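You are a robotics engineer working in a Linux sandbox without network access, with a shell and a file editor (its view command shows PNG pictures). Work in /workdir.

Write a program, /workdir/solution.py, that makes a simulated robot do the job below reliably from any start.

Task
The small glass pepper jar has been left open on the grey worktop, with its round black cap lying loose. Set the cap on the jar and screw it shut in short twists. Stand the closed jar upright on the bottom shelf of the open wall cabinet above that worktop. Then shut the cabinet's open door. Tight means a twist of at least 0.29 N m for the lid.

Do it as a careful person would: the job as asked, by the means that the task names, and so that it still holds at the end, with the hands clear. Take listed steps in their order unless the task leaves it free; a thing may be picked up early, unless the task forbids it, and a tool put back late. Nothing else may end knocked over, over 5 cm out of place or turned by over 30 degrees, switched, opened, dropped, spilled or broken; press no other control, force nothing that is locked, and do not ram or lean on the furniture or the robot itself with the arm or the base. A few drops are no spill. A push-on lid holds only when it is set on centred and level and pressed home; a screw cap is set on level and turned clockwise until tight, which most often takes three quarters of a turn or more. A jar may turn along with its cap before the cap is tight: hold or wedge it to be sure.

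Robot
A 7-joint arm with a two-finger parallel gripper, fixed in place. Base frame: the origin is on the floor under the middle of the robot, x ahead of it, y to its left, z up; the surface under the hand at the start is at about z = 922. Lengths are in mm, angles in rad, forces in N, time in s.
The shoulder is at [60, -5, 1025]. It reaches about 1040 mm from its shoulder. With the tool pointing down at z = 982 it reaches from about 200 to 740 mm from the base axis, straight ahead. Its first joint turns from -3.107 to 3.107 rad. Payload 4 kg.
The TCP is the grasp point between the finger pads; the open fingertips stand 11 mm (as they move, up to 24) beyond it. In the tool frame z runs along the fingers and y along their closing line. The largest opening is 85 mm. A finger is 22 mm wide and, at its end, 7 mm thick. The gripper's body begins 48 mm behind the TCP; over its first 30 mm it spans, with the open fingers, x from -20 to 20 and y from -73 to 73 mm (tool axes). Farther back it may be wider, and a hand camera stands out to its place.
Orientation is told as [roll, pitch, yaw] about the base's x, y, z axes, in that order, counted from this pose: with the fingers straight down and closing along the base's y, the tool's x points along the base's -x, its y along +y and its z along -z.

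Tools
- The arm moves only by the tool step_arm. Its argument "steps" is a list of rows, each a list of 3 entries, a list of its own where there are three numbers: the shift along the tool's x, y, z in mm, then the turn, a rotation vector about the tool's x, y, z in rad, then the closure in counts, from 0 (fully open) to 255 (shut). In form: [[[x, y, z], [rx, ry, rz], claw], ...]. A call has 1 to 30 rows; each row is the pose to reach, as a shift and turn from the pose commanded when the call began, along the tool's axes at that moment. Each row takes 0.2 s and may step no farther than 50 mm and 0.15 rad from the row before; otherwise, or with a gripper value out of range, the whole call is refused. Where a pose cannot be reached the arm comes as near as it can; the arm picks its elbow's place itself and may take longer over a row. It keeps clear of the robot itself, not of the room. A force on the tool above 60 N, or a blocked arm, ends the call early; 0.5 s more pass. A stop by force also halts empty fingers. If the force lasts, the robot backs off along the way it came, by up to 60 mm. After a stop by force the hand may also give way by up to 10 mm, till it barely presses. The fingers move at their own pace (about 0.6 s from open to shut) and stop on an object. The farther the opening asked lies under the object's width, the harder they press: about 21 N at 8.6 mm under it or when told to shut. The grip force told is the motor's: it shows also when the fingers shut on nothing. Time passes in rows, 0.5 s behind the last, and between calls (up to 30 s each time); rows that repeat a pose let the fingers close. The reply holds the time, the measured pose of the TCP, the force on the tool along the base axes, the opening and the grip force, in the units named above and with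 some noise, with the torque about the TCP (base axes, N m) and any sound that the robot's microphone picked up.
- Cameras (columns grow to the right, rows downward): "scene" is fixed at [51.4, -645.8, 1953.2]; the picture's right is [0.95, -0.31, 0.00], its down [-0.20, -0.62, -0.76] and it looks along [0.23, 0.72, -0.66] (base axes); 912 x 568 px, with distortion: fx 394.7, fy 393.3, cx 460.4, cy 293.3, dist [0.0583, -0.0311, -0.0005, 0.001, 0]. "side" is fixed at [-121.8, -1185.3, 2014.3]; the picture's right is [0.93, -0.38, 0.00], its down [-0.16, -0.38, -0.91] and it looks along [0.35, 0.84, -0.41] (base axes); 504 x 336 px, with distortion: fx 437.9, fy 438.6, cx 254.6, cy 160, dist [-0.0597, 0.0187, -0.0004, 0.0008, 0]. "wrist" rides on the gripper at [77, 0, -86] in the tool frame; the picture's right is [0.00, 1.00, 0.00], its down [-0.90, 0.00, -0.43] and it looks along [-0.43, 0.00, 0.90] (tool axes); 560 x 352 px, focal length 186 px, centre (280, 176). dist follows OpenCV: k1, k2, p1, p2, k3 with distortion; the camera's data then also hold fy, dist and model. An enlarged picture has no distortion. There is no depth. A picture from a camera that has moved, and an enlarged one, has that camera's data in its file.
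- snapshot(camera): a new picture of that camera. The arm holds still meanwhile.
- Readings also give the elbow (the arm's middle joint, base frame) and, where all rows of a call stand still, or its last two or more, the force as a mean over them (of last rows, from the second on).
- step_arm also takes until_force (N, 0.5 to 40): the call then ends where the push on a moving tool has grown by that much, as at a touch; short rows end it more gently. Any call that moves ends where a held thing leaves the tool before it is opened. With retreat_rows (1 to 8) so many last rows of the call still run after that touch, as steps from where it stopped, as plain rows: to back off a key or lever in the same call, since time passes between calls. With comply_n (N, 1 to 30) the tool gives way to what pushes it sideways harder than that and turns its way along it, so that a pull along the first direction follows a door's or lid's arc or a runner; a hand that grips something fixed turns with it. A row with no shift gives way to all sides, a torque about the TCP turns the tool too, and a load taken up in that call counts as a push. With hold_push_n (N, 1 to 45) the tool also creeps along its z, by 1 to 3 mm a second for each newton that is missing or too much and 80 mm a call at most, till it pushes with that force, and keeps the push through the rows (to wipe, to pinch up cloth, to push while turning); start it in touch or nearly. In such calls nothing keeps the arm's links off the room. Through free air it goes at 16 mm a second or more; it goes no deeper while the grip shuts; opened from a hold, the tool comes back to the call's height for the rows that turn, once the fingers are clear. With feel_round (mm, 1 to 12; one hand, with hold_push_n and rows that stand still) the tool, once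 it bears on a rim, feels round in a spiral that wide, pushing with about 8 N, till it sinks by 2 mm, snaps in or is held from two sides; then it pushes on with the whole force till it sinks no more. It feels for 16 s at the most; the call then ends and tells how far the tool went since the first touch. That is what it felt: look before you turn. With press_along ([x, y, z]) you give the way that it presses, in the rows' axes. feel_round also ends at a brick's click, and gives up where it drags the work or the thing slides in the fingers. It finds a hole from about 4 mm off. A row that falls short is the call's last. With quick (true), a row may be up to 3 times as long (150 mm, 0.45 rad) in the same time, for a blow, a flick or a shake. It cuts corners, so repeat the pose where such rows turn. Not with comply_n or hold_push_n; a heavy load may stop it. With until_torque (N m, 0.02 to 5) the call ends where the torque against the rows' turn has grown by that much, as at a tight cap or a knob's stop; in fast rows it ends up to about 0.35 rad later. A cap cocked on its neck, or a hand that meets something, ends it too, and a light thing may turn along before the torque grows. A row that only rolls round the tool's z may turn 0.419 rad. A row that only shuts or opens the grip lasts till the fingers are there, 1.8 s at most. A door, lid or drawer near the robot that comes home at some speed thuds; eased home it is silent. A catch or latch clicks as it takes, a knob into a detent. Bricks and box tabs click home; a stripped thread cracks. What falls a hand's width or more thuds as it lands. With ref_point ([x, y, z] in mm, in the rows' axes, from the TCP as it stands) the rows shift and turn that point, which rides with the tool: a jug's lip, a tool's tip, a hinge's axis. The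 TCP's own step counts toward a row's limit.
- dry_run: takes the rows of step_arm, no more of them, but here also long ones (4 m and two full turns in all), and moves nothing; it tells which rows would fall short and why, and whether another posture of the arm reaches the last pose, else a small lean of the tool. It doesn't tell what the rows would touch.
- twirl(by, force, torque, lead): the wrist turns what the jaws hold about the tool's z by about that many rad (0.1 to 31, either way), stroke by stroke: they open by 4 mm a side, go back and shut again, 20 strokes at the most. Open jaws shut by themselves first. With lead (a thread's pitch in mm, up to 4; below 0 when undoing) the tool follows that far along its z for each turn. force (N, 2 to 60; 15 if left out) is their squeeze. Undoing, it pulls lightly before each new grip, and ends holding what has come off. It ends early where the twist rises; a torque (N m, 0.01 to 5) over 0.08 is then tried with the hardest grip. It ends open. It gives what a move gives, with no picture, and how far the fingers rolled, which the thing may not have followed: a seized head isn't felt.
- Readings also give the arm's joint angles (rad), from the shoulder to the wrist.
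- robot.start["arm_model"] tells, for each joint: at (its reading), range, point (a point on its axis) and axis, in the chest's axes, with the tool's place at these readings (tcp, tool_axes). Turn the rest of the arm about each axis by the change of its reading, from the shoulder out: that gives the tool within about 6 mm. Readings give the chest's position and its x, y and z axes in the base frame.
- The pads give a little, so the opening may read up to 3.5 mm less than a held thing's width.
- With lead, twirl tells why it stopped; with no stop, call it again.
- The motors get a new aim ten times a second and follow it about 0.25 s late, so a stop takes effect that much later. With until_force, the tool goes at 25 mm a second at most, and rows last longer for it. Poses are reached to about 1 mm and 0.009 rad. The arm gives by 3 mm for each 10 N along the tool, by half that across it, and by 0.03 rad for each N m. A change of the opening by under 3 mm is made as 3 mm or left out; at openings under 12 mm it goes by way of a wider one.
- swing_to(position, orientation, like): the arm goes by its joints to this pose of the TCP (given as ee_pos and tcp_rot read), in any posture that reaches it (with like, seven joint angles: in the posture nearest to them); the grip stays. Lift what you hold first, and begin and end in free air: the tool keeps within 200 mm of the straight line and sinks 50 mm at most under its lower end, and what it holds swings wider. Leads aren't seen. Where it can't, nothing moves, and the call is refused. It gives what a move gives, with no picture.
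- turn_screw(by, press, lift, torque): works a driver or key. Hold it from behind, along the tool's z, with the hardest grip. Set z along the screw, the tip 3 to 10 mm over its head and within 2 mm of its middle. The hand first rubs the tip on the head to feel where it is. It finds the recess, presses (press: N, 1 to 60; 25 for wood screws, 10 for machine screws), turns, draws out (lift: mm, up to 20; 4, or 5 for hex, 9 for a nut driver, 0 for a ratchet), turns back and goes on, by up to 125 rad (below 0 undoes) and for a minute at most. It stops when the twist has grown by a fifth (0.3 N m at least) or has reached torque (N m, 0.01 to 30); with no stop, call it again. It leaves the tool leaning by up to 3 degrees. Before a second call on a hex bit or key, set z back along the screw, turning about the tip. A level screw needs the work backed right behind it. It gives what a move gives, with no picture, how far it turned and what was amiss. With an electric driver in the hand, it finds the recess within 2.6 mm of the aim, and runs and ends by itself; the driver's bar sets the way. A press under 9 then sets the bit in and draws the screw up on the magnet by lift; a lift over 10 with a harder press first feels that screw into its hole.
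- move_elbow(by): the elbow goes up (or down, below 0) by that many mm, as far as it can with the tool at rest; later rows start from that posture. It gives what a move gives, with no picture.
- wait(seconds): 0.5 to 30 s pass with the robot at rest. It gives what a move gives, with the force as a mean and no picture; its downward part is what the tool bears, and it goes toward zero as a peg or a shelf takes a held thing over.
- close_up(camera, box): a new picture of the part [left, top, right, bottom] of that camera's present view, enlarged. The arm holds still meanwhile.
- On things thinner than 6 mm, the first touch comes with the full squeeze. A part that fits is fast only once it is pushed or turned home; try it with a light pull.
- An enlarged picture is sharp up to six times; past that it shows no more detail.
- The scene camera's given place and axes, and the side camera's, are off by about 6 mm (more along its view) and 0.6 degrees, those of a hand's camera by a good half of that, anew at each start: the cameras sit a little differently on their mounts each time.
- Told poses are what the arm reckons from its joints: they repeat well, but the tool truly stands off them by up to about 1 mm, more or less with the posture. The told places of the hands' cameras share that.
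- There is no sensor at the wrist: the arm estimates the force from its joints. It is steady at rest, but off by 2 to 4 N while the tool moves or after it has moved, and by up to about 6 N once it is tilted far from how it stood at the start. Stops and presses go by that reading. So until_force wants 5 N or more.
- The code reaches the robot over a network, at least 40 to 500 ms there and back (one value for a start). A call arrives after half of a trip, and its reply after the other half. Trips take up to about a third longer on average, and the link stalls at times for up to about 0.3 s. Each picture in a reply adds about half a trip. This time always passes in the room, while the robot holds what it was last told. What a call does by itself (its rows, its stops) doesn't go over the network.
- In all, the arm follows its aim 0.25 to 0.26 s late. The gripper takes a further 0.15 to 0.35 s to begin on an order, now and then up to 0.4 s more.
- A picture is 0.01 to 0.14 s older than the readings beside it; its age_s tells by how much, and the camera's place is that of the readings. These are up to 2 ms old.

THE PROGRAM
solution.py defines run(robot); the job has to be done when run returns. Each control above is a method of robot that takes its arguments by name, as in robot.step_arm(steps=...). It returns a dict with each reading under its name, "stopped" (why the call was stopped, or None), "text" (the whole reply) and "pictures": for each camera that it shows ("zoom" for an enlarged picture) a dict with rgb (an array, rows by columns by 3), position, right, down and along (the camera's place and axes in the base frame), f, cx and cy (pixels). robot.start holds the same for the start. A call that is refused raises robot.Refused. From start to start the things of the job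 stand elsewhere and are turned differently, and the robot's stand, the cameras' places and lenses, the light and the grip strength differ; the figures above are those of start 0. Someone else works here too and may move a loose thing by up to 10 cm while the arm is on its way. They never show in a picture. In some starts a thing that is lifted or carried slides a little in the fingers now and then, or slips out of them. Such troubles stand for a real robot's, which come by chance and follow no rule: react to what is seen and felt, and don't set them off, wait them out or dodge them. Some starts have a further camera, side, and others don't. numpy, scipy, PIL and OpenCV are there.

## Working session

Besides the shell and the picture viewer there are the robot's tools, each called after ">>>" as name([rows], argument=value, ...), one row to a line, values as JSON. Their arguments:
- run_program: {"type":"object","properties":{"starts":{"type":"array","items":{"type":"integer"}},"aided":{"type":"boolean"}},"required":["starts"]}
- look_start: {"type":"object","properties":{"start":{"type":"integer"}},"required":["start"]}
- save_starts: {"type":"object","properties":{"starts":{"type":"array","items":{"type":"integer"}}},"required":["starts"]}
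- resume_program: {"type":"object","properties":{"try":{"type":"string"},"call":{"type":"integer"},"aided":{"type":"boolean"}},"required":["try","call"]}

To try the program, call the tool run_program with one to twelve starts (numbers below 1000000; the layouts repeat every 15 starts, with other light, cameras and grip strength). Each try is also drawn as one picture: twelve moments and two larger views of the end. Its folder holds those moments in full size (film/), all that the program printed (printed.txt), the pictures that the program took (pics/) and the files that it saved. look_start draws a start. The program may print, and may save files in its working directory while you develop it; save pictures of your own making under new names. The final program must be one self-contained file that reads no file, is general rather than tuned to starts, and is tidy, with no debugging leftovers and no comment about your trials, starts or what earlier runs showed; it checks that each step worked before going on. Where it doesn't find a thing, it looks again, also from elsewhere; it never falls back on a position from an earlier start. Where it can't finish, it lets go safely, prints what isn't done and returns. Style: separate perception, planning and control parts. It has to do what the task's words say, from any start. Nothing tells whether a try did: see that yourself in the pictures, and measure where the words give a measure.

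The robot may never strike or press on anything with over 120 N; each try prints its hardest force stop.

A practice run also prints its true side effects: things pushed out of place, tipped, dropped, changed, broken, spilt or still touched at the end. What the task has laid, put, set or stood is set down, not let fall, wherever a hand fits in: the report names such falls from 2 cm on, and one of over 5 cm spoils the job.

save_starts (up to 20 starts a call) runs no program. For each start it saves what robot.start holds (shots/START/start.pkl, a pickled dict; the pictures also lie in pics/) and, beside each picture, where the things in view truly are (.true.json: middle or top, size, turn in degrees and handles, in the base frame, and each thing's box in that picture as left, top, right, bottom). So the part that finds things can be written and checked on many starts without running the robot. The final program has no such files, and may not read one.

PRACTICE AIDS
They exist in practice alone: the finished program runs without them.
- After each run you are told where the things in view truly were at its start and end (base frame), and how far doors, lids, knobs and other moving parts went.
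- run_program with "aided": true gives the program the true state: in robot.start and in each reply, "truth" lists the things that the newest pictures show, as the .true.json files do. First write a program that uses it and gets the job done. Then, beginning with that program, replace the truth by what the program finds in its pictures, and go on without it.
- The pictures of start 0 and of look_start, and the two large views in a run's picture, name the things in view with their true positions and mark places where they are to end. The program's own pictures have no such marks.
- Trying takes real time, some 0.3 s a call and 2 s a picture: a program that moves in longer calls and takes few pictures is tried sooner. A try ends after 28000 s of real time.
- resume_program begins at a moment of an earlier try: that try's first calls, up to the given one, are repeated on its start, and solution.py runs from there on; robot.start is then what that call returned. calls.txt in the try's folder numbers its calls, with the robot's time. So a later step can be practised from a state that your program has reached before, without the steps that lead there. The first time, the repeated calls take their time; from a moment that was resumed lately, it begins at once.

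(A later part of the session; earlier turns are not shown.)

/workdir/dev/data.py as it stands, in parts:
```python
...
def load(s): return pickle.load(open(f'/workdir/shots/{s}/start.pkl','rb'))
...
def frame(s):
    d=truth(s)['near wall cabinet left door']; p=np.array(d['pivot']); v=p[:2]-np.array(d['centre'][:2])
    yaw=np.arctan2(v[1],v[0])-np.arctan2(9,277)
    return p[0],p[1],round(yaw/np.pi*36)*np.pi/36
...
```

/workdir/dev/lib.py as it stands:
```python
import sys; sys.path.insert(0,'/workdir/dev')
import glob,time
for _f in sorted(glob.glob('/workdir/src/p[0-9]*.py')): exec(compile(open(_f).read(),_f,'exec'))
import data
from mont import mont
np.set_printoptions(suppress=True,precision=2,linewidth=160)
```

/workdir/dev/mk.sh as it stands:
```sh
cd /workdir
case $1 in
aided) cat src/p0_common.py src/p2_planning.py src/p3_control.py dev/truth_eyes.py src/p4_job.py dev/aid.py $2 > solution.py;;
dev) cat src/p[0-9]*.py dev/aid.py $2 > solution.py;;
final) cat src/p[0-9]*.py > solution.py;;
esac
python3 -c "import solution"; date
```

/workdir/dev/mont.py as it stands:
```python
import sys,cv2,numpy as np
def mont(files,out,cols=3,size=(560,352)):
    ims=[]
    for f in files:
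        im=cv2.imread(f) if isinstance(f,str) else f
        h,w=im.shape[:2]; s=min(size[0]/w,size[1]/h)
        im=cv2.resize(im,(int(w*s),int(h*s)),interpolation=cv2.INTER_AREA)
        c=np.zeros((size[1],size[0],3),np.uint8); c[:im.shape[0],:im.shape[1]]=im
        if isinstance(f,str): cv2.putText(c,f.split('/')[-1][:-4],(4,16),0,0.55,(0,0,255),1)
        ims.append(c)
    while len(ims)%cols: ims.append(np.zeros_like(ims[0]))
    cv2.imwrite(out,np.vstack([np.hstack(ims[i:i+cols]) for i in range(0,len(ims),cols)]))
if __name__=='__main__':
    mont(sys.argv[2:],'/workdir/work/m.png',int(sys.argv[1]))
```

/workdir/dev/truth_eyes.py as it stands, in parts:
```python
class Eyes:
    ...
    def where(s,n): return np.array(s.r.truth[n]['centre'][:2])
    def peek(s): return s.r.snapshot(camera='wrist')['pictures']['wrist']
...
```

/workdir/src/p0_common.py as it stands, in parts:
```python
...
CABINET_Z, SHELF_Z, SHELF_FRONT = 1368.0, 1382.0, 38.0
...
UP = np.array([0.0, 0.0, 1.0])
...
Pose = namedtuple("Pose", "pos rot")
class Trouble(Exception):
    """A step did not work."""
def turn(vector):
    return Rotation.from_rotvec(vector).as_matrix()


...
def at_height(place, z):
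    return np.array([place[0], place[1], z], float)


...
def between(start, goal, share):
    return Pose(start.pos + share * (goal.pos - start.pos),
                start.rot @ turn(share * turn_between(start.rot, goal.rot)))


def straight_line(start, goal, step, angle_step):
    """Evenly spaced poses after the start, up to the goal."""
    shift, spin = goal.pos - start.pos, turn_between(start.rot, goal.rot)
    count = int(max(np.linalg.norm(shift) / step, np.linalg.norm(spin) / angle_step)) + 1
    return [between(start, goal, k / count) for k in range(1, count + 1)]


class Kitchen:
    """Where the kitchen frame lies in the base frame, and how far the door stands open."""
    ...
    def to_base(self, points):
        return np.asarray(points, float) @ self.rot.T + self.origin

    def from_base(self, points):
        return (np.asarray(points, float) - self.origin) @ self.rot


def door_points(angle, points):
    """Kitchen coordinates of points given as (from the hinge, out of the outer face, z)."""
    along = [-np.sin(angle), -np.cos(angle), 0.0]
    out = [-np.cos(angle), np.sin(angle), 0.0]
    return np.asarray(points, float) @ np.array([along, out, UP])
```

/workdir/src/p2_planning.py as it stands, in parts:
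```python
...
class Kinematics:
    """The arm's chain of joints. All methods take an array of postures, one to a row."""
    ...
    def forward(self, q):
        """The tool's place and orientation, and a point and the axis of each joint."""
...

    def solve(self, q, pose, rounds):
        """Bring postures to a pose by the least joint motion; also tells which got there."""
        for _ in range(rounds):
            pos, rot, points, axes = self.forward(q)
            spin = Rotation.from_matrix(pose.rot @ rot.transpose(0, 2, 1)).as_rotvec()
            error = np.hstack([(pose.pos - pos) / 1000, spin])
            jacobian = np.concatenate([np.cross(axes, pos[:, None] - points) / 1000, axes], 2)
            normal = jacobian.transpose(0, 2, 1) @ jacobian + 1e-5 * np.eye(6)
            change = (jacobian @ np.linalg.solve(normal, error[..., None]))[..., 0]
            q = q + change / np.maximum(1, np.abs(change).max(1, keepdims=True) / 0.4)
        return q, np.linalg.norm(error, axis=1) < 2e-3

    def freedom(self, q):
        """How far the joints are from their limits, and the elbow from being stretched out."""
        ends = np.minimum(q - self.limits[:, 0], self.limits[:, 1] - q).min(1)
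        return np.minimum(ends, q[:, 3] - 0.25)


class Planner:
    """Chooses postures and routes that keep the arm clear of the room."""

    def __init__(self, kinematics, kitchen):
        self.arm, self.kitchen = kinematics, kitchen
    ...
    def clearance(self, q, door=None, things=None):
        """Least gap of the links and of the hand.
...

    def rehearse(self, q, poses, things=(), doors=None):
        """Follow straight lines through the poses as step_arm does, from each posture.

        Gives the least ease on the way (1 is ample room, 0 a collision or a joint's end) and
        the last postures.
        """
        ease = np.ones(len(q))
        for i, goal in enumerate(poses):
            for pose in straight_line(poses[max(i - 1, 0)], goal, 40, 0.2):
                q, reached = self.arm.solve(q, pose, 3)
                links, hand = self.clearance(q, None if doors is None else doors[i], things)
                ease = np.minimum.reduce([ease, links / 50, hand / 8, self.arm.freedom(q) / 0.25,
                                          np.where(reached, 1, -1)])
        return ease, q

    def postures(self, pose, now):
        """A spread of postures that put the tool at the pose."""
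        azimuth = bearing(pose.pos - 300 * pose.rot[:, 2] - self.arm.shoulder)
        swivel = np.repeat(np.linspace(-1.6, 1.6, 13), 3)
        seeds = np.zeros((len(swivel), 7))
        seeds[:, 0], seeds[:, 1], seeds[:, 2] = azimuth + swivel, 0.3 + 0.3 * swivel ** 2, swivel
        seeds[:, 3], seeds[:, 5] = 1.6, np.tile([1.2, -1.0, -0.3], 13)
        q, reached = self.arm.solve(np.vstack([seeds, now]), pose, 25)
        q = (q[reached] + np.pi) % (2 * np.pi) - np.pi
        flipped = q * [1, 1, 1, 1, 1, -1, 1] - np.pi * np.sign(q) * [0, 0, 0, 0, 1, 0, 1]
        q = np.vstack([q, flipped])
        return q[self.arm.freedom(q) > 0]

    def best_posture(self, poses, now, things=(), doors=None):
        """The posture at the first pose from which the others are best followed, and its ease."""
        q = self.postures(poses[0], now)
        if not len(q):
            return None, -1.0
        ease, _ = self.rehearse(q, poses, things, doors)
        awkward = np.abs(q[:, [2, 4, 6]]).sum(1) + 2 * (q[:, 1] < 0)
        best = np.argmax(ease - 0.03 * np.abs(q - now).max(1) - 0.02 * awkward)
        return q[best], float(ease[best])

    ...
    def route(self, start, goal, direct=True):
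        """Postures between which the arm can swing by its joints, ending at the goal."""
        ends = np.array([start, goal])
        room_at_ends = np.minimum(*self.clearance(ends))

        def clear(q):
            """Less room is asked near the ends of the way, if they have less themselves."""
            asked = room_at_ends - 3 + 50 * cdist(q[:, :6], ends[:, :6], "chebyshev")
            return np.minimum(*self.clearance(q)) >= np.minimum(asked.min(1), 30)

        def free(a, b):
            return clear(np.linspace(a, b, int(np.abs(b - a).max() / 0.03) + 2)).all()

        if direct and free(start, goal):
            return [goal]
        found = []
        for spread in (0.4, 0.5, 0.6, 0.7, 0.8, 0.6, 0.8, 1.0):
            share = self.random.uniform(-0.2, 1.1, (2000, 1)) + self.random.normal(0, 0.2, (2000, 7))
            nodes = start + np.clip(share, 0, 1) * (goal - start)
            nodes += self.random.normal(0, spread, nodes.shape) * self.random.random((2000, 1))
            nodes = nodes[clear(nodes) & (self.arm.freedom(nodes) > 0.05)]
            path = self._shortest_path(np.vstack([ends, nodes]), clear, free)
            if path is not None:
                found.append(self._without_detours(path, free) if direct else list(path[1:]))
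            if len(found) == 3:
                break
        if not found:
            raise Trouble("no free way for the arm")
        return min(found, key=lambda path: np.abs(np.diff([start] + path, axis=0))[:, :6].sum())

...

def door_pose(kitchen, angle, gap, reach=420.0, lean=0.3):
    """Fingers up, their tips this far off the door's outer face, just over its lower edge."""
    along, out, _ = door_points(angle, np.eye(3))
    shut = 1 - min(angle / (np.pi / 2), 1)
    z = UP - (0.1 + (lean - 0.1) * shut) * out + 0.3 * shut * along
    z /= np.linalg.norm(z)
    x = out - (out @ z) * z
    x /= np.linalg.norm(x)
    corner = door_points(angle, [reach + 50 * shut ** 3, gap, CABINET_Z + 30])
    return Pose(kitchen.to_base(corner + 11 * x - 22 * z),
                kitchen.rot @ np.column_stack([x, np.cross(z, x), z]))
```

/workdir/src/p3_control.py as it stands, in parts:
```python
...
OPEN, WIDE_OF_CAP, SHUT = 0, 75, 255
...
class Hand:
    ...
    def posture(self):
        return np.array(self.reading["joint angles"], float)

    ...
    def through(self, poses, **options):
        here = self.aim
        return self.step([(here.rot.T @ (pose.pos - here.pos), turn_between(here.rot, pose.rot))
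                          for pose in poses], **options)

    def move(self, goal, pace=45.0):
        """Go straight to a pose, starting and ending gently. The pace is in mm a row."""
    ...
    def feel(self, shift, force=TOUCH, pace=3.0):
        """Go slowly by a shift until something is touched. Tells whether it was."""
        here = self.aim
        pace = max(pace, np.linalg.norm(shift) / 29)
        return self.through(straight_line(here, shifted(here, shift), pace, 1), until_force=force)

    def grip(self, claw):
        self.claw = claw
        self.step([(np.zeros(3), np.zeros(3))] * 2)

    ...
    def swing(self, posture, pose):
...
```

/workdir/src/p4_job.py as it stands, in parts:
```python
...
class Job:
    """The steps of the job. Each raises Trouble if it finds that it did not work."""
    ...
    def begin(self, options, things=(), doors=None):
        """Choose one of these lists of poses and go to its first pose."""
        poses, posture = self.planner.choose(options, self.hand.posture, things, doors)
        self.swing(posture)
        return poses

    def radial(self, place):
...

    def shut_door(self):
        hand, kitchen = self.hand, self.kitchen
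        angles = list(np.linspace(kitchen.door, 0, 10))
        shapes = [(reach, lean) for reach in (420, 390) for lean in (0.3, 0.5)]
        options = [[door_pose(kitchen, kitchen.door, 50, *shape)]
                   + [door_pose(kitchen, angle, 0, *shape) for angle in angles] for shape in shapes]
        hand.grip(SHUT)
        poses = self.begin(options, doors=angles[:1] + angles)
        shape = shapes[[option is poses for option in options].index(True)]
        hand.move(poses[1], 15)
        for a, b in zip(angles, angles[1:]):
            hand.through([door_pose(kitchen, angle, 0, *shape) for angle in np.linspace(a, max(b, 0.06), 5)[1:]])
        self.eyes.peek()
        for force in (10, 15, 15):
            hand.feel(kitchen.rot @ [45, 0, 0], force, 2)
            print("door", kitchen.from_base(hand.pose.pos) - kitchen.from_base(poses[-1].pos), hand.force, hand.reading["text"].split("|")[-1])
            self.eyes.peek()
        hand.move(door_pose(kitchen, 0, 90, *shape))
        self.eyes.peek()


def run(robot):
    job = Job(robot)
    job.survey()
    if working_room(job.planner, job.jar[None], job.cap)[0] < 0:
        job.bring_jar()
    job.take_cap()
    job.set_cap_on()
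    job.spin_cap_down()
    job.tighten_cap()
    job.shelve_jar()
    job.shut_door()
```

```bash
cd /workdir && python3 - <<'E'
import re
s=open('src/p2_planning.py').read()
s=s.replace('''        ends = np.minimum(q - self.limits[:, 0], self.limits[:, 1] - q).min(1)
        return np.minimum(ends, q[:, 3] - 0.25)
''','''        ends = np.minimum(q - self.limits[:, 0], self.limits[:, 1] - q).min(1)
        return np.minimum(ends, q[:, 3] - 0.25)

    def elbow_room(self, q):
        """swing_to keeps to a given posture only if its elbow is high: how much higher it is."""
        pos, _, points, _ = self.forward(q)
        return points[:, 3, 2] - np.maximum(pos[:, 2] - 85, self.shoulder[2] + 135)
''')
s=s.replace("        return q[self.arm.freedom(q) > 0]\n","        return q[(self.arm.freedom(q) > 0) & (self.arm.elbow_room(q) > 0)]\n")
s=s.replace('''        room_at_ends = np.minimum(*self.clearance(ends))

        def clear(q):
            """Less room is asked near the ends of the way, if they have less themselves."""
            asked = room_at_ends - 3 + 50 * cdist(q[:, :6], ends[:, :6], "chebyshev")
            return np.minimum(*self.clearance(q)) >= np.minimum(asked.min(1), 30)
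''','''
        def room(q):
            return np.minimum.reduce([*self.clearance(q), self.arm.elbow_room(q) + 30])

        room_at_ends = room(ends)

        def clear(q):
            """Less room is asked near the ends of the way, if they have less themselves."""
            asked = room_at_ends - 3 + 50 * cdist(q[:, :6], ends[:, :6], "chebyshev")
            return room(q) >= np.minimum(asked.min(1), 30)
''')
open('src/p2_planning.py','w').write(s)
E
cat > dev/t7.py <<'E'
from lib import *
import itertools
from multiprocessing import Pool
ths=list(np.radians(np.arange(90,-1,-10)))
def stage(K,reach,a,z,gap):
    p=door_pose(K,K.door,gap,reach)
    rot=turn(a*K.rot[:,1])@p.rot
    wrist=p.pos-285*p.rot[:,2]
    return Pose(at_height(wrist+285*rot[:,2],z),rot)
def ev(par):
    reach,lean,a,z=par; out=[]
    for s in (0,1,2,8,3,4):
        d=data.load(s); K=Kitchen(*data.frame(s)); kin=Kinematics(d); P=Planner(kin,K); P.worktop_empty=True
        poses=[stage(K,reach,a,z,50),door_pose(K,K.door,50,reach,lean)]+[door_pose(K,t,0,reach,lean) for t in ths]
        q,e=P.best_posture(poses,np.array(d['joint angles']),(),ths[:1]*2+ths)
        out.append(e)
    return par,np.array(out)
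if __name__=='__main__':
    with Pool() as p: R=p.map(ev,list(itertools.product((360,390,420),(0.3,0.5),(0.4,0.6,0.8,1.0),(1240,1270,1300))))
    R.sort(key=lambda r:-np.sort(r[1])[:3].sum()-r[1].min())
    for r in R[:14]: print(*r)
    print('best per layout',np.max([r[1] for r in R],0))
E
nproc; time python3 dev/t7.py
```

```text
2
(360, 0.5, 0.8, 1240) [0.5  0.5  0.23 0.5  0.5  0.5 ]
(360, 0.5, 0.8, 1270) [0.57 0.73 0.23 0.56 0.39 0.73]
(360, 0.3, 0.8, 1240) [0.5  0.5  0.18 0.5  0.5  0.5 ]
(360, 0.3, 1.0, 1240) [0.5  0.73 0.16 0.49 0.73 0.73]
(360, 0.5, 1.0, 1240) [0.5  0.73 0.16 0.49 0.73 0.73]
(360, 0.3, 1.0, 1270) [0.53 0.86 0.16 0.44 0.86 0.86]
(360, 0.5, 1.0, 1270) [0.53 0.86 0.16 0.44 0.86 0.86]
(360, 0.5, 1.0, 1300) [0.58 0.94 0.13 0.4  0.97 0.97]
(360, 0.3, 0.8, 1270) [0.57 0.73 0.17 0.56 0.33 0.73]
(360, 0.3, 1.0, 1300) [0.55 0.94 0.13 0.4  0.97 0.97]
(390, 0.5, 0.8, 1300) [0.39 0.8  0.05 0.33 1.   0.75]
(390, 0.3, 0.8, 1300) [0.39 0.8  0.04 0.33 1.   0.7 ]
(390, 0.5, 0.8, 1270) [0.36 0.86 0.05 0.34 0.88 0.87]
(390, 0.3, 0.8, 1240) [0.34 0.5  0.04 0.35 0.5  0.5 ]
best per layout [0.6  0.94 0.23 0.56 1.   1.  ]
real	0m22.081s
user	0m39.085s
sys	0m0.616s
```

```bash
cd /workdir && cat > dev/t8.py <<'E'
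from t7 import *
for s,par in ((2,(360,0.5,0.8,1270)),(2,(420,0.3,0.8,1270)),(0,(420,0.3,0.8,1270))):
    reach,lean,a,z=par
    d=data.load(s); K=Kitchen(*data.frame(s)); kin=Kinematics(d); P=Planner(kin,K); P.worktop_empty=True
    poses=[stage(K,reach,a,z,50),door_pose(K,K.door,50,reach,lean)]+[door_pose(K,t,0,reach,lean) for t in ths]; doors=ths[:1]*2+ths
    q,e=P.best_posture(poses,np.array(d['joint angles']),(),doors); print(s,par,e); q=q[None]
    for i in range(len(poses)):
        _,q=P.rehearse(q,[poses[max(i-1,0)],poses[i]],(),[doors[i]]*2)
        f=kin.forward(q); print(i,q[0],np.round(P.clearance(q,doors[i],())).ravel(),kin.freedom(q),'E',K.from_base(f[2][0,3]).round(),'W',K.from_base(f[2][0,5]).round())
E
cd dev && python3 t8.py; python3 -c "
import data; print(data.load(0)['arm_model']['range'])"
```

```text
2 (360, 0.5, 0.8, 1270) 0.22753328709495602
0 [ 1.63  1.01  1.    1.85 -1.26 -1.41  1.68] [23. 82.] [0.63] E [-627.   63. 1244.] W [-377.   94. 1055.]
1 [ 1.69  1.17  1.29  1.82 -1.33 -1.92  1.53] [13. 57.] [0.12] E [-653.   92. 1183.] W [-360.   94. 1069.]
2 [ 1.67  1.14  1.3   1.96 -1.35 -1.95  1.37] [16. 26.] [0.09] E [-644.   87. 1196.] W [-360.   44. 1069.]
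3 [ 1.61  1.09  1.29  2.07 -1.4  -1.98  1.02] [26. 25.] [0.06] E [-621.   79. 1215.] W [-354.   -3. 1072.]
4 [ 1.53  1.04  1.28  2.15 -1.43 -1.98  0.68] [39. 24.] [0.06] E [-589.   69. 1233.] W [-343.  -48. 1075.]
5 [ 1.42  1.    1.27  2.2  -1.42 -1.95  0.35] [54. 23.] [0.09] E [-550.   55. 1248.] W [-329.  -91. 1079.]
6 [ 1.29  0.96  1.25  2.21 -1.37 -1.9   0.07] [70. 23.] [0.14] E [-509.   35. 1262.] W [-311. -132. 1084.]
7 [ 1.15  0.93  1.23  2.2  -1.29 -1.85 -0.19] [87. 22.] [0.2] E [-468.   11. 1273.] W [-289. -172. 1090.]
8 [ 1.01  0.9   1.21  2.16 -1.17 -1.79 -0.41] [104.  22.] [0.25] E [-429.  -18. 1280.] W [-263. -211. 1096.]
9 [ 0.87  0.89  1.18  2.08 -1.04 -1.73 -0.6 ] [120.  22.] [0.31] E [-393.  -49. 1284.] W [-233. -250. 1102.]
10 [ 0.72  0.9   1.14  1.96 -0.91 -1.66 -0.76] [132.  22.] [0.38] E [-360.  -82. 1282.] W [-197. -288. 1109.]
11 [ 0.58  0.92  1.1   1.8  -0.78 -1.58 -0.91] [139.  22.] [0.46] E [-327. -117. 1274.] W [-153. -326. 1116.]
2 (420, 0.3, 0.8, 1270) -0.18718192698956984
0 [ 1.76  0.97  0.98  1.95 -1.31 -1.48  1.72] [-2. 85.] [0.56] E [-673.   49. 1258.] W [-437.   94. 1055.]
1 [ 1.84  1.14  1.29  1.92 -1.34 -1.97  1.58] [-9. 57.] [0.08] E [-708.   78. 1195.] W [-420.   94. 1069.]
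2 [ 1.82  1.11  1.3   2.07 -1.37 -2.    1.41] [-8. 26.] [0.05] E [-701.   73. 1208.] W [-420.   44. 1069.]
3 [ 1.74  1.05  1.31  2.23 -1.42 -2.04  0.99] [ 4. 25.] [0.] E [-669.   69. 1228.] W [-412.  -21. 1070.]
4 [ 1.6   1.01  1.31  2.34 -1.45 -2.04  0.55] [28. 23.] [-0.] E [-615.   64. 1243.] W [-395.  -82. 1072.]
5 [ 1.4   0.98  1.31  2.39 -1.45 -2.01  0.14] [56. 22.] [0.03] E [-546.   51. 1253.] W [-370. -138. 1074.]
6 [ 1.19  0.97  1.3   2.38 -1.4  -1.96 -0.2 ] [83. 21.] [0.08] E [-477.   26. 1259.] W [-339. -190. 1077.]
7 [ 1.    0.96  1.27  2.3  -1.31 -1.91 -0.46] [103.  20.] [0.13] E [-419.   -9. 1262.] W [-302. -237. 1080.]
8 [ 0.83  0.96  1.24  2.18 -1.22 -1.85 -0.64] [107.  18.] [0.19] E [-372.  -46. 1261.] W [-259. -280. 1084.]
9 [ 0.68  0.98  1.19  2.02 -1.12 -1.78 -0.78] [110.  17.] [0.26] E [-335.  -82. 1256.] W [-212. -318. 1087.]
10 [ 0.55  1.    1.14  1.83 -1.03 -1.7  -0.88] [114.  16.] [0.34] E [-304. -118. 1246.] W [-160. -351. 1091.]
11 [ 0.42  1.05  1.1   1.6  -0.95 -1.6  -0.95] [119.  16.] [0.45] E [-276. -154. 1230.] W [-102. -379. 1096.]
0 (420, 0.3, 0.8, 1270) 0.13624900109221044
0 [ 1.69  1.05  1.15  2.02 -1.24 -1.33  1.5 ] [14. 85.] [0.51] E [-699.  121. 1228.] W [-438.   94. 1055.]
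1 [ 1.73  1.24  1.43  1.98 -1.42 -1.81  1.35] [ 7. 57.] [0.23] E [-717.  151. 1155.] W [-420.   94. 1069.]
2 [ 1.69  1.22  1.44  2.11 -1.42 -1.82  1.18] [14. 26.] [0.22] E [-700.  150. 1164.] W [-420.   44. 1069.]
3 [ 1.57  1.18  1.45  2.24 -1.44 -1.84  0.75] [32. 25.] [0.2] E [-655.  146. 1179.] W [-412.  -21. 1070.]
4 [ 1.4   1.15  1.45  2.32 -1.45 -1.83  0.34] [58. 23.] [0.21] E [-590.  133. 1192.] W [-395.  -82. 1072.]
5 [ 1.21  1.12  1.43  2.32 -1.42 -1.8  -0.02] [86. 22.] [0.21] E [-519.  107. 1202.] W [-370. -139. 1074.]
6 [ 1.01  1.1   1.4   2.27 -1.37 -1.77 -0.32] [100.  21.] [0.27] E [-456.   69. 1209.] W [-339. -190. 1077.]
7 [ 0.84  1.09  1.37  2.16 -1.3  -1.73 -0.53] [103.  20.] [0.31] E [-406.   27. 1213.] W [-302. -237. 1080.]
8 [ 0.69  1.09  1.32  2.01 -1.23 -1.68 -0.69] [107.  18.] [0.36] E [-368.  -15. 1213.] W [-259. -280. 1084.]
9 [ 0.55  1.11  1.28  1.83 -1.15 -1.61 -0.81] [110.  17.] [0.43] E [-338.  -56. 1208.] W [-212. -318. 1087.]
10 [ 0.42  1.13  1.23  1.62 -1.08 -1.54 -0.9 ] [114.  16.] [0.51] E [-312.  -98. 1199.] W [-160. -351. 1091.]
11 [ 0.29  1.17  1.18  1.35 -1.03 -1.44 -0.95] [119.  16.] [0.61] E [-289. -142. 1183.] W [-102. -379. 1096.]
[[-3.05433, 3.05433], [-2.19911, 2.19911], [-3.05433, 3.05433], [0.03491, 2.53073], [-3.05433, 3.05433], [-2.04204, 2.04204], [-3.05433, 3.05433]]
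```

```bash
cd /workdir && python3 - <<'E'
s=open('src/p2_planning.py').read()
s=s.replace('''    def solve(self, q, pose, rounds):
        """Bring postures to a pose by the least joint motion; also tells which got there."""
        for _ in range(rounds):
            pos, rot, points, axes = self.forward(q)
            spin = Rotation.from_matrix(pose.rot @ rot.transpose(0, 2, 1)).as_rotvec()
            error = np.hstack([(pose.pos - pos) / 1000, spin])
            jacobian = np.concatenate([np.cross(axes, pos[:, None] - points) / 1000, axes], 2)
            normal = jacobian.transpose(0, 2, 1) @ jacobian + 1e-5 * np.eye(6)
            change = (jacobian @ np.linalg.solve(normal, error[..., None]))[..., 0]
            q = q + change / np.maximum(1, np.abs(change).max(1, keepdims=True) / 0.4)
        return q, np.linalg.norm(error, axis=1) < 2e-3
''','''    def solve(self, q, pose, rounds, elbow_rise=None):
        """Bring postures to a pose by the least joint motion; also tells which got there.

        With elbow_rise, each round also raises the elbows by that much.
        """
        for _ in range(rounds):
            pos, rot, points, axes = self.forward(q)
            spin = Rotation.from_matrix(pose.rot @ rot.transpose(0, 2, 1)).as_rotvec()
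            error = np.hstack([(pose.pos - pos) / 1000, spin])
            jacobian = np.concatenate([np.cross(axes, pos[:, None] - points) / 1000, axes], 2)
            if elbow_rise is not None:
                lever = np.cross(axes, points[:, 3:4] - points)[..., 2:] / 1000
                jacobian = np.concatenate([jacobian, lever * (np.arange(7) < 3)[:, None]], 2)
                error = np.column_stack([error, elbow_rise / 1000])
            normal = jacobian.transpose(0, 2, 1) @ jacobian + 1e-5 * np.eye(error.shape[1])
            change = (jacobian @ np.linalg.solve(normal, error[..., None]))[..., 0]
            q = q + change / np.maximum(1, np.abs(change).max(1, keepdims=True) / 0.4)
        return q, np.linalg.norm(error[:, :6], axis=1) < 2e-3
''')
s=s.replace("        return q[(self.arm.freedom(q) > 0) & (self.arm.elbow_room(q) > 0)]\n","        return q[self.arm.freedom(q) > 0]\n")
old=s[s.index("    def rehearse("):s.index("    def postures(")]
new='''    def ease(self, q, door=None, things=()):
        """1 where there is ample room, 0 at a collision or a joint's end."""
        links, hand = self.clearance(q, door, things)
        return np.minimum.reduce([links / 50, hand / 8, self.arm.freedom(q) / 0.25, np.ones(len(q))])

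    def rehearse(self, q, poses, things=(), doors=None):
        """Follow straight lines through the poses as step_arm does, from each posture.

        Gives the least ease on the way, and the last postures.
        """
        ease = np.ones(len(q))
        for i, goal in enumerate(poses):
            door = None if doors is None else doors[i]
            for pose in straight_line(poses[max(i - 1, 0)], goal, 40, 0.2):
                q, reached = self.arm.solve(q, pose, 3)
                ease = np.minimum(ease, np.where(reached, self.ease(q, door, things), -1))
        return ease, q

    def raise_elbow(self, q, pose, things=()):
        """Postures at the same pose that a swing can end in, and the least ease between."""
        rise, ease = np.maximum(-self.arm.elbow_room(q), 0), np.ones(len(q))
        for _ in range(8 if rise.any() else 0):
            q, _ = self.arm.solve(q, pose, 1, rise / 8)
            q, _ = self.arm.solve(q, pose, 1)
            ease = np.minimum(ease, self.ease(q, None, things))
        return q, np.where(self.arm.elbow_room(q) > -10, ease, -1)

'''
s=s.replace(old,new)
s=s.replace('''        ease, _ = self.rehearse(q, poses, things, doors)
        awkward = np.abs(q[:, [2, 4, 6]]).sum(1) + 2 * (q[:, 1] < 0)
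''','''        ease, _ = self.rehearse(q, poses, things, doors)
        ease = np.minimum(ease, self.raise_elbow(q, poses[0], things)[1])
        awkward = np.abs(q[:, [2, 4, 6]]).sum(1) + 2 * (q[:, 1] < 0) + 3 * (self.arm.elbow_room(q) < 0)
''')
s=s.replace("swivel = np.repeat(np.linspace(-1.6, 1.6, 13), 3)","swivel = np.repeat(np.linspace(-1.8, 1.8, 19), 3)").replace("np.tile([1.2, -1.0, -0.3], 13)","np.tile([1.2, -1.0, -0.3], 19)")
open('src/p2_planning.py','w').write(s)
E
sed -i 's/(360,390,420),(0.3,0.5),(0.4,0.6,0.8,1.0),(1240,1270,1300)/(360,390,420),(0.3,0.5),(0.6,0.8,1.0),(1240,1270,1300)/' dev/t7.py; time python3 dev/t7.py
```

```text
(360, 0.5, 0.6, 1300) [0.65 0.75 0.25 0.58 0.75 0.75]
(360, 0.3, 0.6, 1300) [0.62 0.75 0.22 0.58 0.75 0.75]
(360, 0.5, 0.8, 1270) [0.56 0.73 0.25 0.54 0.73 0.73]
(360, 0.3, 0.8, 1270) [0.56 0.73 0.24 0.54 0.71 0.73]
(360, 0.5, 1.0, 1240) [0.61 0.73 0.21 0.55 0.73 0.73]
(360, 0.3, 1.0, 1240) [0.61 0.73 0.21 0.54 0.73 0.73]
(360, 0.5, 1.0, 1270) [0.57 0.86 0.24 0.5  0.86 0.86]
(360, 0.3, 0.8, 1300) [0.52 0.9  0.19 0.56 0.9  0.89]
(360, 0.5, 0.8, 1300) [0.52 0.9  0.19 0.56 0.9  0.89]
(360, 0.3, 1.0, 1270) [0.57 0.86 0.18 0.5  0.86 0.86]
(360, 0.3, 0.8, 1240) [0.5  0.5  0.21 0.5  0.5  0.5 ]
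(360, 0.5, 0.8, 1240) [0.5  0.5  0.21 0.5  0.5  0.5 ]
(360, 0.3, 0.6, 1270) [0.42 0.42 0.25 0.42 0.42 0.42]
(360, 0.5, 0.6, 1270) [0.42 0.42 0.25 0.42 0.39 0.42]
best per layout [0.65 0.97 0.25 0.58 1.   1.  ]
real	0m42.177s
user	1m20.329s
sys	0m0.808s
```

```bash
cd /workdir && cat > dev/t9.py <<'E'
from lib import *
from multiprocessing import Pool
ths=list(np.radians(np.arange(90,-1,-15)))
def dp(K,angle,gap,p):
    along,out,_=door_points(angle,np.eye(3)); shut=1-min(angle/(np.pi/2),1)
    z=UP-(p[2]+(p[3]-p[2])*shut)*out+(p[4]+(p[5]-p[4])*shut)*along; z/=np.linalg.norm(z)
    x=out-(out@z)*z; x/=np.linalg.norm(x)
    corner=door_points(angle,[p[0]+(p[1]-p[0])*shut**3,gap,CABINET_Z+30])
    return Pose(K.to_base(corner+11*x-22*z),K.rot@np.column_stack([x,np.cross(z,x),z]))
def stage(K,p):
    d=dp(K,K.door,50,p); rot=turn(p[6]*K.rot[:,1])@d.rot
    return Pose(at_height(d.pos+285*(rot[:,2]-d.rot[:,2]),p[7]),rot)
L={}
for s in (0,1,2,8,3,4):
    d=data.load(s); K=Kitchen(*data.frame(s)); kin=Kinematics(d); P=Planner(kin,K); P.worktop_empty=True; L[s]=(d,K,P)
def ev(p,which=(2,8,0)):
    out=[]
    for s in which:
        d,K,P=L[s]
        poses=[stage(K,p),dp(K,K.door,50,p)]+[dp(K,t,0,p) for t in ths]
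        q,e=P.best_posture(poses,np.array(d['joint angles']),(),ths[:1]*2+ths); out.append(e)
        if len(which)>3: print(s,e,q,P.arm.elbow_room(q[None]))
    return np.array(out)
if __name__=='__main__':
    rng=np.random.default_rng(0); m=np.array([320,450,.15,.4,-.2,.2,.6,1285]); sd=np.array([40,15,.1,.2,.2,.2,.2,20])
    with Pool() as pool:
        for it in range(7):
            X=m+sd*rng.normal(size=(50,8)); X[:,1]=np.maximum(X[:,1],450); X[:,2]=np.maximum(X[:,2],0.08)
            E=np.array(pool.map(ev,X)); sc=E.min(1)+0.2*E.mean(1)+X[:,0]/1500; o=np.argsort(-sc)[:9]
            m=X[o].mean(0); sd=0.5*sd+0.6*X[o].std(0); print(it,X[o[0]],E[o[0]],flush=True)
    print(m); ev(m,tuple(L))
E
time python3 dev/t9.py
```

```text
0 [ 307.02  450.      0.17    0.39    0.01    0.02    0.76 1302.05] [0.59 0.59 0.59]
1 [ 260.9   450.      0.12    0.81   -0.02    0.34    0.72 1309.2 ] [0.85 0.85 0.86]
2 [ 288.99  450.      0.09    0.58    0.05    0.05    0.81 1315.21] [0.78 0.94 0.94]
3 [ 306.5   450.      0.09    0.71    0.13    0.2     0.68 1322.6 ] [0.85 0.86 0.86]
4 [ 295.01  450.      0.08    0.71    0.23    0.07    0.69 1327.18] [0.89 0.89 0.89]
5 [ 247.37  450.      0.11    0.44   -0.01    0.02    0.54 1337.07] [0.94 0.94 0.94]
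6 [ 262.02  458.26    0.08    0.56    0.06    0.24    0.61 1326.31] [0.98 0.98 0.98]
[ 268.61  454.24    0.09    0.76    0.03    0.19    0.65 1319.43]
0 0.9617090491386762 [ 1.35  1.23  1.29  1.63 -1.21 -1.23  1.42] [-73.5]
1 0.9606439826593919 [ 1.2   1.22  1.26  1.59 -1.12 -1.25  1.31] [-69.19]
2 0.8935134458476568 [ 1.48  1.19  1.24  1.63 -1.26 -1.28  1.57] [-59.34]
8 0.9596964434160404 [ 1.34  1.21  1.13  1.33 -1.28 -1.28  1.76] [-65.98]
3 0.9614222736161867 [ 0.39  1.22  1.18  1.39 -1.17 -1.25  1.52] [-68.91]
4 0.9587267779765329 [ 0.52  1.23  1.13  1.25 -1.3  -1.26  1.8 ] [-74.57]
real	2m38.630s
user	4m19.484s
sys	0m23.593s
```

```bash
cd /workdir && python3 - <<'E'
s=open('src/p2_planning.py').read()
s=s[:s.index("def door_pose(")]+'''def door_pose(kitchen, angle, gap, reach):
    """Fingers up, their tips this far off the door's outer face, just over its lower edge.

    They start at this reach from the hinge, and slide outward as the door shuts.
    """
    along, out, _ = door_points(angle, np.eye(3))
    shut = np.clip(1 - angle / (np.pi / 2), 0, 1)
    z = UP - (0.1 + 0.55 * shut) * out + (0.05 + 0.1 * shut) * along
    z /= np.linalg.norm(z)
    x = out - (out @ z) * z
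    x /= np.linalg.norm(x)
    corner = door_points(angle, [reach + (460 - reach) * shut ** 3, gap, CABINET_Z + 30])
    return Pose(kitchen.to_base(corner + 11 * x - 22 * z),
                kitchen.rot @ np.column_stack([x, np.cross(z, x), z]))


def door_path(kitchen, angles, reach):
    """Poses that come up from under the open door to its outer face and follow it shut."""
    beside = door_pose(kitchen, angles[0], 50, reach)
    rot = turn(0.68 * kitchen.rot @ door_points(angles[0], [0, 1, 0])) @ beside.rot
    under = Pose(at_height(beside.pos + 285 * (rot[:, 2] - beside.rot[:, 2]), CABINET_Z - 48), rot)
    return [under, beside] + [door_pose(kitchen, angle, 0, reach) for angle in angles]

'''
open('src/p2_planning.py','w').write(s)
s=open('src/p4_job.py').read()
s=s.replace('''        self.swing(posture)
        return poses
''','''        raised = self.planner.raise_elbow(posture[None], poses[0], things)[0][0]
        self.swing(raised)
        drop = self.arm.elbow_room(np.array([posture, self.hand.posture])) @ [1, -1]
        if drop < -15:
            self.hand.move_elbow(drop)
        print("begin", posture, self.hand.posture, self.planner.rehearse(self.hand.posture[None], poses, things, doors)[0])
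        return poses
''')
old=s[s.index("    def shut_door("):s.index("def run(")]
new='''    def shut_door(self):
        hand, kitchen = self.hand, self.kitchen
        angles = list(np.linspace(kitchen.door, 0, 10))
        reaches = (390, 340, 290)
        options = [door_path(kitchen, angles, reach) for reach in reaches]
        hand.grip(SHUT)
        poses = self.begin(options, doors=angles[:1] * 2 + angles)
        reach = reaches[[option is poses for option in options].index(True)]
        hand.move(poses[1], 30)
        hand.move(door_pose(kitchen, angles[0], 15, reach), 15)
        for a, b in zip(angles, angles[1:]):
            hand.through([door_pose(kitchen, angle, 0, reach) for angle in np.linspace(a, max(b, 0.06), 9)[1:]], until_force=30)
            self.eyes.peek()
        for force in (10, 15, 15):
            hand.feel(kitchen.rot @ [45, 0, 0], force, 2)
            print("door", reach, kitchen.from_base(hand.pose.pos) - kitchen.from_base(poses[-1].pos), hand.force, hand.reading["text"].split("|")[-1][-200:])
            self.eyes.peek()
        hand.move(door_pose(kitchen, 0, 90, reach))
        self.eyes.peek()


'''
s=s.replace(old,new)
open('src/p4_job.py','w').write(s)
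s=open('src/p3_control.py').read()
s=s.rstrip()+'''

    def move_elbow(self, by):
        self.reading = self.robot.move_elbow(by=float(by))
        if self.reading["stopped"]:
            raise Trouble(self.reading["stopped"])


'''
open('src/p3_control.py','w').write(s)
E
cat > dev/x7.py <<'E'
def _run(robot):
    job=Job(robot); job.planner.worktop_empty=False
    job.eyes.peek=lambda: robot.snapshot(camera='scene') if robot.n%2 or 1 else 0
    job.shut_door()
E
bash dev/mk.sh aided dev/x7.py
```

```text
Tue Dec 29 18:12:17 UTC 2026
```

>>> run_program(starts=[2,7,4,1], aided=true)

```text
start 2: the program ran to its end; ended at 30 s after 9 calls; force stops 0; side effects: none; picture: runs/026_start2/film.png
truly, at the start (base frame, mm): spice jar middle [693.0, -249.0, 972.0], turned -29.0 degrees; near wall cabinet left door middle [398.0, 287.0, 1748.0], turned to 90.0 degrees (shut 0.0, open 100.0); lid middle [500.0, -50.0, 931.0], turned 0.0 degrees; near base cabinet drawer middle [562.0, 2.0, 772.0], slid to 0.0 (shut 0.0, open 360.0)
truly, at the end (base frame, mm): spice jar middle [693.0, -249.0, 972.0], turned -29.0 degrees; near wall cabinet left door middle [398.0, 287.0, 1748.0], turned to 90.0 degrees (shut 0.0, open 100.0)
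truly, parts that move: near wall cabinet left door turns from 0 (shut) to 100 (open) degrees: 90 at the start, 90 to 90 on the way, 90 at the end; near base cabinet drawer slides from 0 (shut) to 360 (open) mm: 0 at the start, 0 to 0 on the way, 0 at the end; impact driver chuck turns from 0 (shut) to 360 (open) degrees: 0 at the start, 0 to 0 on the way, 0 at the end
Traceback (most recent call last):
  File "solution.py", line 830, in run
    try: _run(Spy(robot))
         ~~~~^^^^^^^^^^^^
  File "solution.py", line 835, in _run
    job.shut_door()
    ~~~~~~~~~~~~~^^
  File "solution.py", line 775, in shut_door
    poses = self.begin(options, doors=angles[:1] * 2 + angles)
  File "solution.py", line 634, in begin
    self.swing(raised)
    ~~~~~~~~~~^^^^^^^^
  File "solution.py", line 628, in swing
    raise Trouble("the arm refused every route")
<run_path>.Trouble: the arm refused every route

start 7: the program ran to its end; ended at 74 s after 36 calls; force stops 0; side effects: none; picture: runs/026_start7/film.png
truly, at the start (base frame, mm): spice jar middle [578.0, -199.0, 972.0], turned 141.0 degrees; near wall cabinet left door middle [448.0, 237.0, 1748.0], turned to 90.0 degrees (shut 0.0, open 100.0); lid middle [550.0, -100.0, 931.0], turned 0.0 degrees; near base cabinet drawer middle [612.0, -48.0, 772.0], slid to 0.0 (shut 0.0, open 360.0)
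truly, at the end (base frame, mm): spice jar middle [578.0, -199.0, 972.0], turned 141.0 degrees; near wall cabinet left door middle [734.0, -31.0, 1748.0], turned to -0.0 degrees (shut 0.0, open 100.0)
truly, parts that move: near wall cabinet left door turns from 0 (shut) to 100 (open) degrees: 90 at the start, -0 to 90 on the way, -0 at the end; near base cabinet drawer slides from 0 (shut) to 360 (open) mm: 0 at the start, 0 to 0 on the way, 0 at the end
begin [ 1.51  1.18  1.3   1.8  -1.22 -1.27  1.42] [ 1.51  1.18  1.3   1.8  -1.23 -1.26  1.43] [0.82]
door 340 [-0.15 15.84 -0.28] [ 3.3  2.8 -0.5] [1.0, 0.0, 0.0], [0.0, 1.0, 0.0], [0.0, 0.0, 1.0]]
stopped in row 17: the force on the tool changed by as much as was asked; the commanded pose now lies on the row's line, as far along as the tool got
door 340 [-0.15 15.44 -0.18] [1.7 1.1 0.9] 0.0, 0.0001], [0.0, 1.0, 0.0], [-0.0001, 0.0, 1.0]]
stopped in row 5: the force on the tool changed by as much as was asked; the commanded pose now lies on the row's line, as far along as the tool got
door 340 [-0.05 15.94 -0.68] [1.1 2.1 0. ] 0.0, 0.0001], [0.0, 1.0, 0.0], [-0.0001, 0.0, 1.0]]
stopped in row 5: the force on the tool changed by as much as was asked; the commanded pose now lies on the row's line, as far along as the tool got

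start 4: the program ran to its end; ended at 76 s after 40 calls; force stops 0; side effects: none; picture: runs/026_start4/film.png
truly, at the start (base frame, mm): spice jar middle [571.0, -468.0, 972.0], turned 43.0 degrees; near wall cabinet bottom shelf top [523.0, -747.0, 1382.0], turned -135.0 degrees; near wall cabinet left door middle [591.0, -43.0, 1748.0], turned to 90.0 degrees (shut 0.0, open 100.0); lid middle [424.0, -354.0, 931.0], turned -45.0 degrees; range oven dial middle [596.0, 101.0, 852.0], turned to 0.0 degrees (shut 0.0, open 260.0)
truly, at the end (base frame, mm): spice jar middle [571.0, -468.0, 972.0], turned 43.0 degrees; near wall cabinet bottom shelf top [523.0, -747.0, 1382.0], turned -135.0 degrees; near wall cabinet left door middle [603.0, -434.0, 1748.0], turned to -0.0 degrees (shut 0.0, open 100.0); egg cup middle [634.0, -678.0, 1413.0], turned -114.0 degrees; mug middle [558.0, -811.0, 1429.0], turned -136.0 degrees
truly, parts that move: near wall cabinet left door turns from 0 (shut) to 100 (open) degrees: 90 at the start, 0 to 90 on the way, -0 at the end; range oven dial turns from 0 (shut) to 260 (open) degrees: 0 at the start, 0 to 0 on the way, 0 at the end; near base cabinet drawer slides from 0 (shut) to 360 (open) mm: 0 at the start, 0 to 0 on the way, 0 at the end; screw organiser lid turns from 0 (shut) to 100 (open) degrees: -0 at the start, -0 to -0 on the way, -0 at the end
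begin [ 0.84  1.28  1.35  1.55 -1.46 -1.16  1.76] [ 0.83  1.26  1.33  1.55 -1.45 -1.18  1.76] [0.91]
door 390 [-1.34  9.83 -0.28] [-6.4  4.6  1.2] [1.0, 0.0, 0.0], [0.0, 1.0, 0.0], [0.0, 0.0, 1.0]]
stopped in row 17: the force on the tool changed by as much as was asked; the commanded pose now lies on the row's line, as far along as the tool got
door 390 [-1.34  9.83 -0.28] [-7.9  6.6  0.3] 0001], [0.0, 1.0, -0.0001], [-0.0001, 0.0001, 1.0]]
stopped in row 5: the force on the tool changed by as much as was asked; the commanded pose now lies on the row's line, as far along as the tool got
door 390 [-1.41  9.76 -0.58] [-7.8  7.8 -0.4] 0001], [0.0, 1.0, -0.0001], [-0.0001, 0.0001, 1.0]]
stopped in row 5: the force on the tool changed by as much as was asked; the commanded pose now lies on the row's line, as far along as the tool got

start 1: the program ran to its end; ended at 77 s after 41 calls; force stops 0; side effects: none; picture: runs/026_start1/film.png
truly, at the start (base frame, mm): spice jar middle [709.0, -438.0, 972.0], turned -138.0 degrees; near wall cabinet left door middle [498.0, 187.0, 1748.0], turned to 90.0 degrees (shut 0.0, open 100.0); lid middle [600.0, -150.0, 931.0], turned 0.0 degrees; range oven dial middle [400.0, 293.0, 852.0], turned to 0.0 degrees (shut 0.0, open 260.0); near base cabinet drawer middle [662.0, -98.0, 772.0], slid to 0.0 (shut 0.0, open 360.0)
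truly, at the end (base frame, mm): spice jar middle [709.0, -438.0, 972.0], turned -138.0 degrees; near wall cabinet left door middle [784.0, -81.0, 1748.0], turned to -0.0 degrees (shut 0.0, open 100.0); egg cup middle [978.0, -231.0, 1413.0], turned -69.0 degrees; tall glass middle [1034.0, -88.0, 1457.0], turned -110.0 degrees
truly, parts that move: near wall cabinet left door turns from 0 (shut) to 100 (open) degrees: 90 at the start, 0 to 90 on the way, -0 at the end; range oven dial turns from 0 (shut) to 260 (open) degrees: 0 at the start, 0 to 0 on the way, 0 at the end; near base cabinet drawer slides from 0 (shut) to 360 (open) mm: 0 at the start, 0 to 0 on the way, 0 at the end; impact driver chuck turns from 0 (shut) to 360 (open) degrees: 0 at the start, 0 to 0 on the way, 0 at the end; screw organiser lid turns from 0 (shut) to 100 (open) degrees: -0 at the start, -0 to -0 on the way, -0 at the end
begin [ 1.48  1.19  1.36  1.92 -1.16 -1.26  1.25] [ 1.48  1.2   1.36  1.92 -1.16 -1.25  1.25] [0.91]
door 390 [-1.05  9.64 -0.78] [-4.   3.4 -1.2] .0, 0.0001], [0.0, 1.0, 0.0], [-0.0001, 0.0, 1.0]]
stopped in row 17: the force on the tool changed by as much as was asked; the commanded pose now lies on the row's line, as far along as the tool got
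door 390 [-1.15  9.34 -1.68] [-5.6  2.1 -1.7] 0.0, 0.0001], [0.0, 1.0, 0.0], [-0.0001, 0.0, 1.0]]
stopped in row 5: the force on the tool changed by as much as was asked; the commanded pose now lies on the row's line, as far along as the tool got
door 390 [-1.15  9.04 -2.18] [-5.3  2.3 -1.3] 0.0, 0.0001], [0.0, 1.0, 0.0], [-0.0001, 0.0, 1.0]]
stopped in row 5: the force on the tool changed by as much as was asked; the commanded pose now lies on the row's line, as far along as the tool got
```

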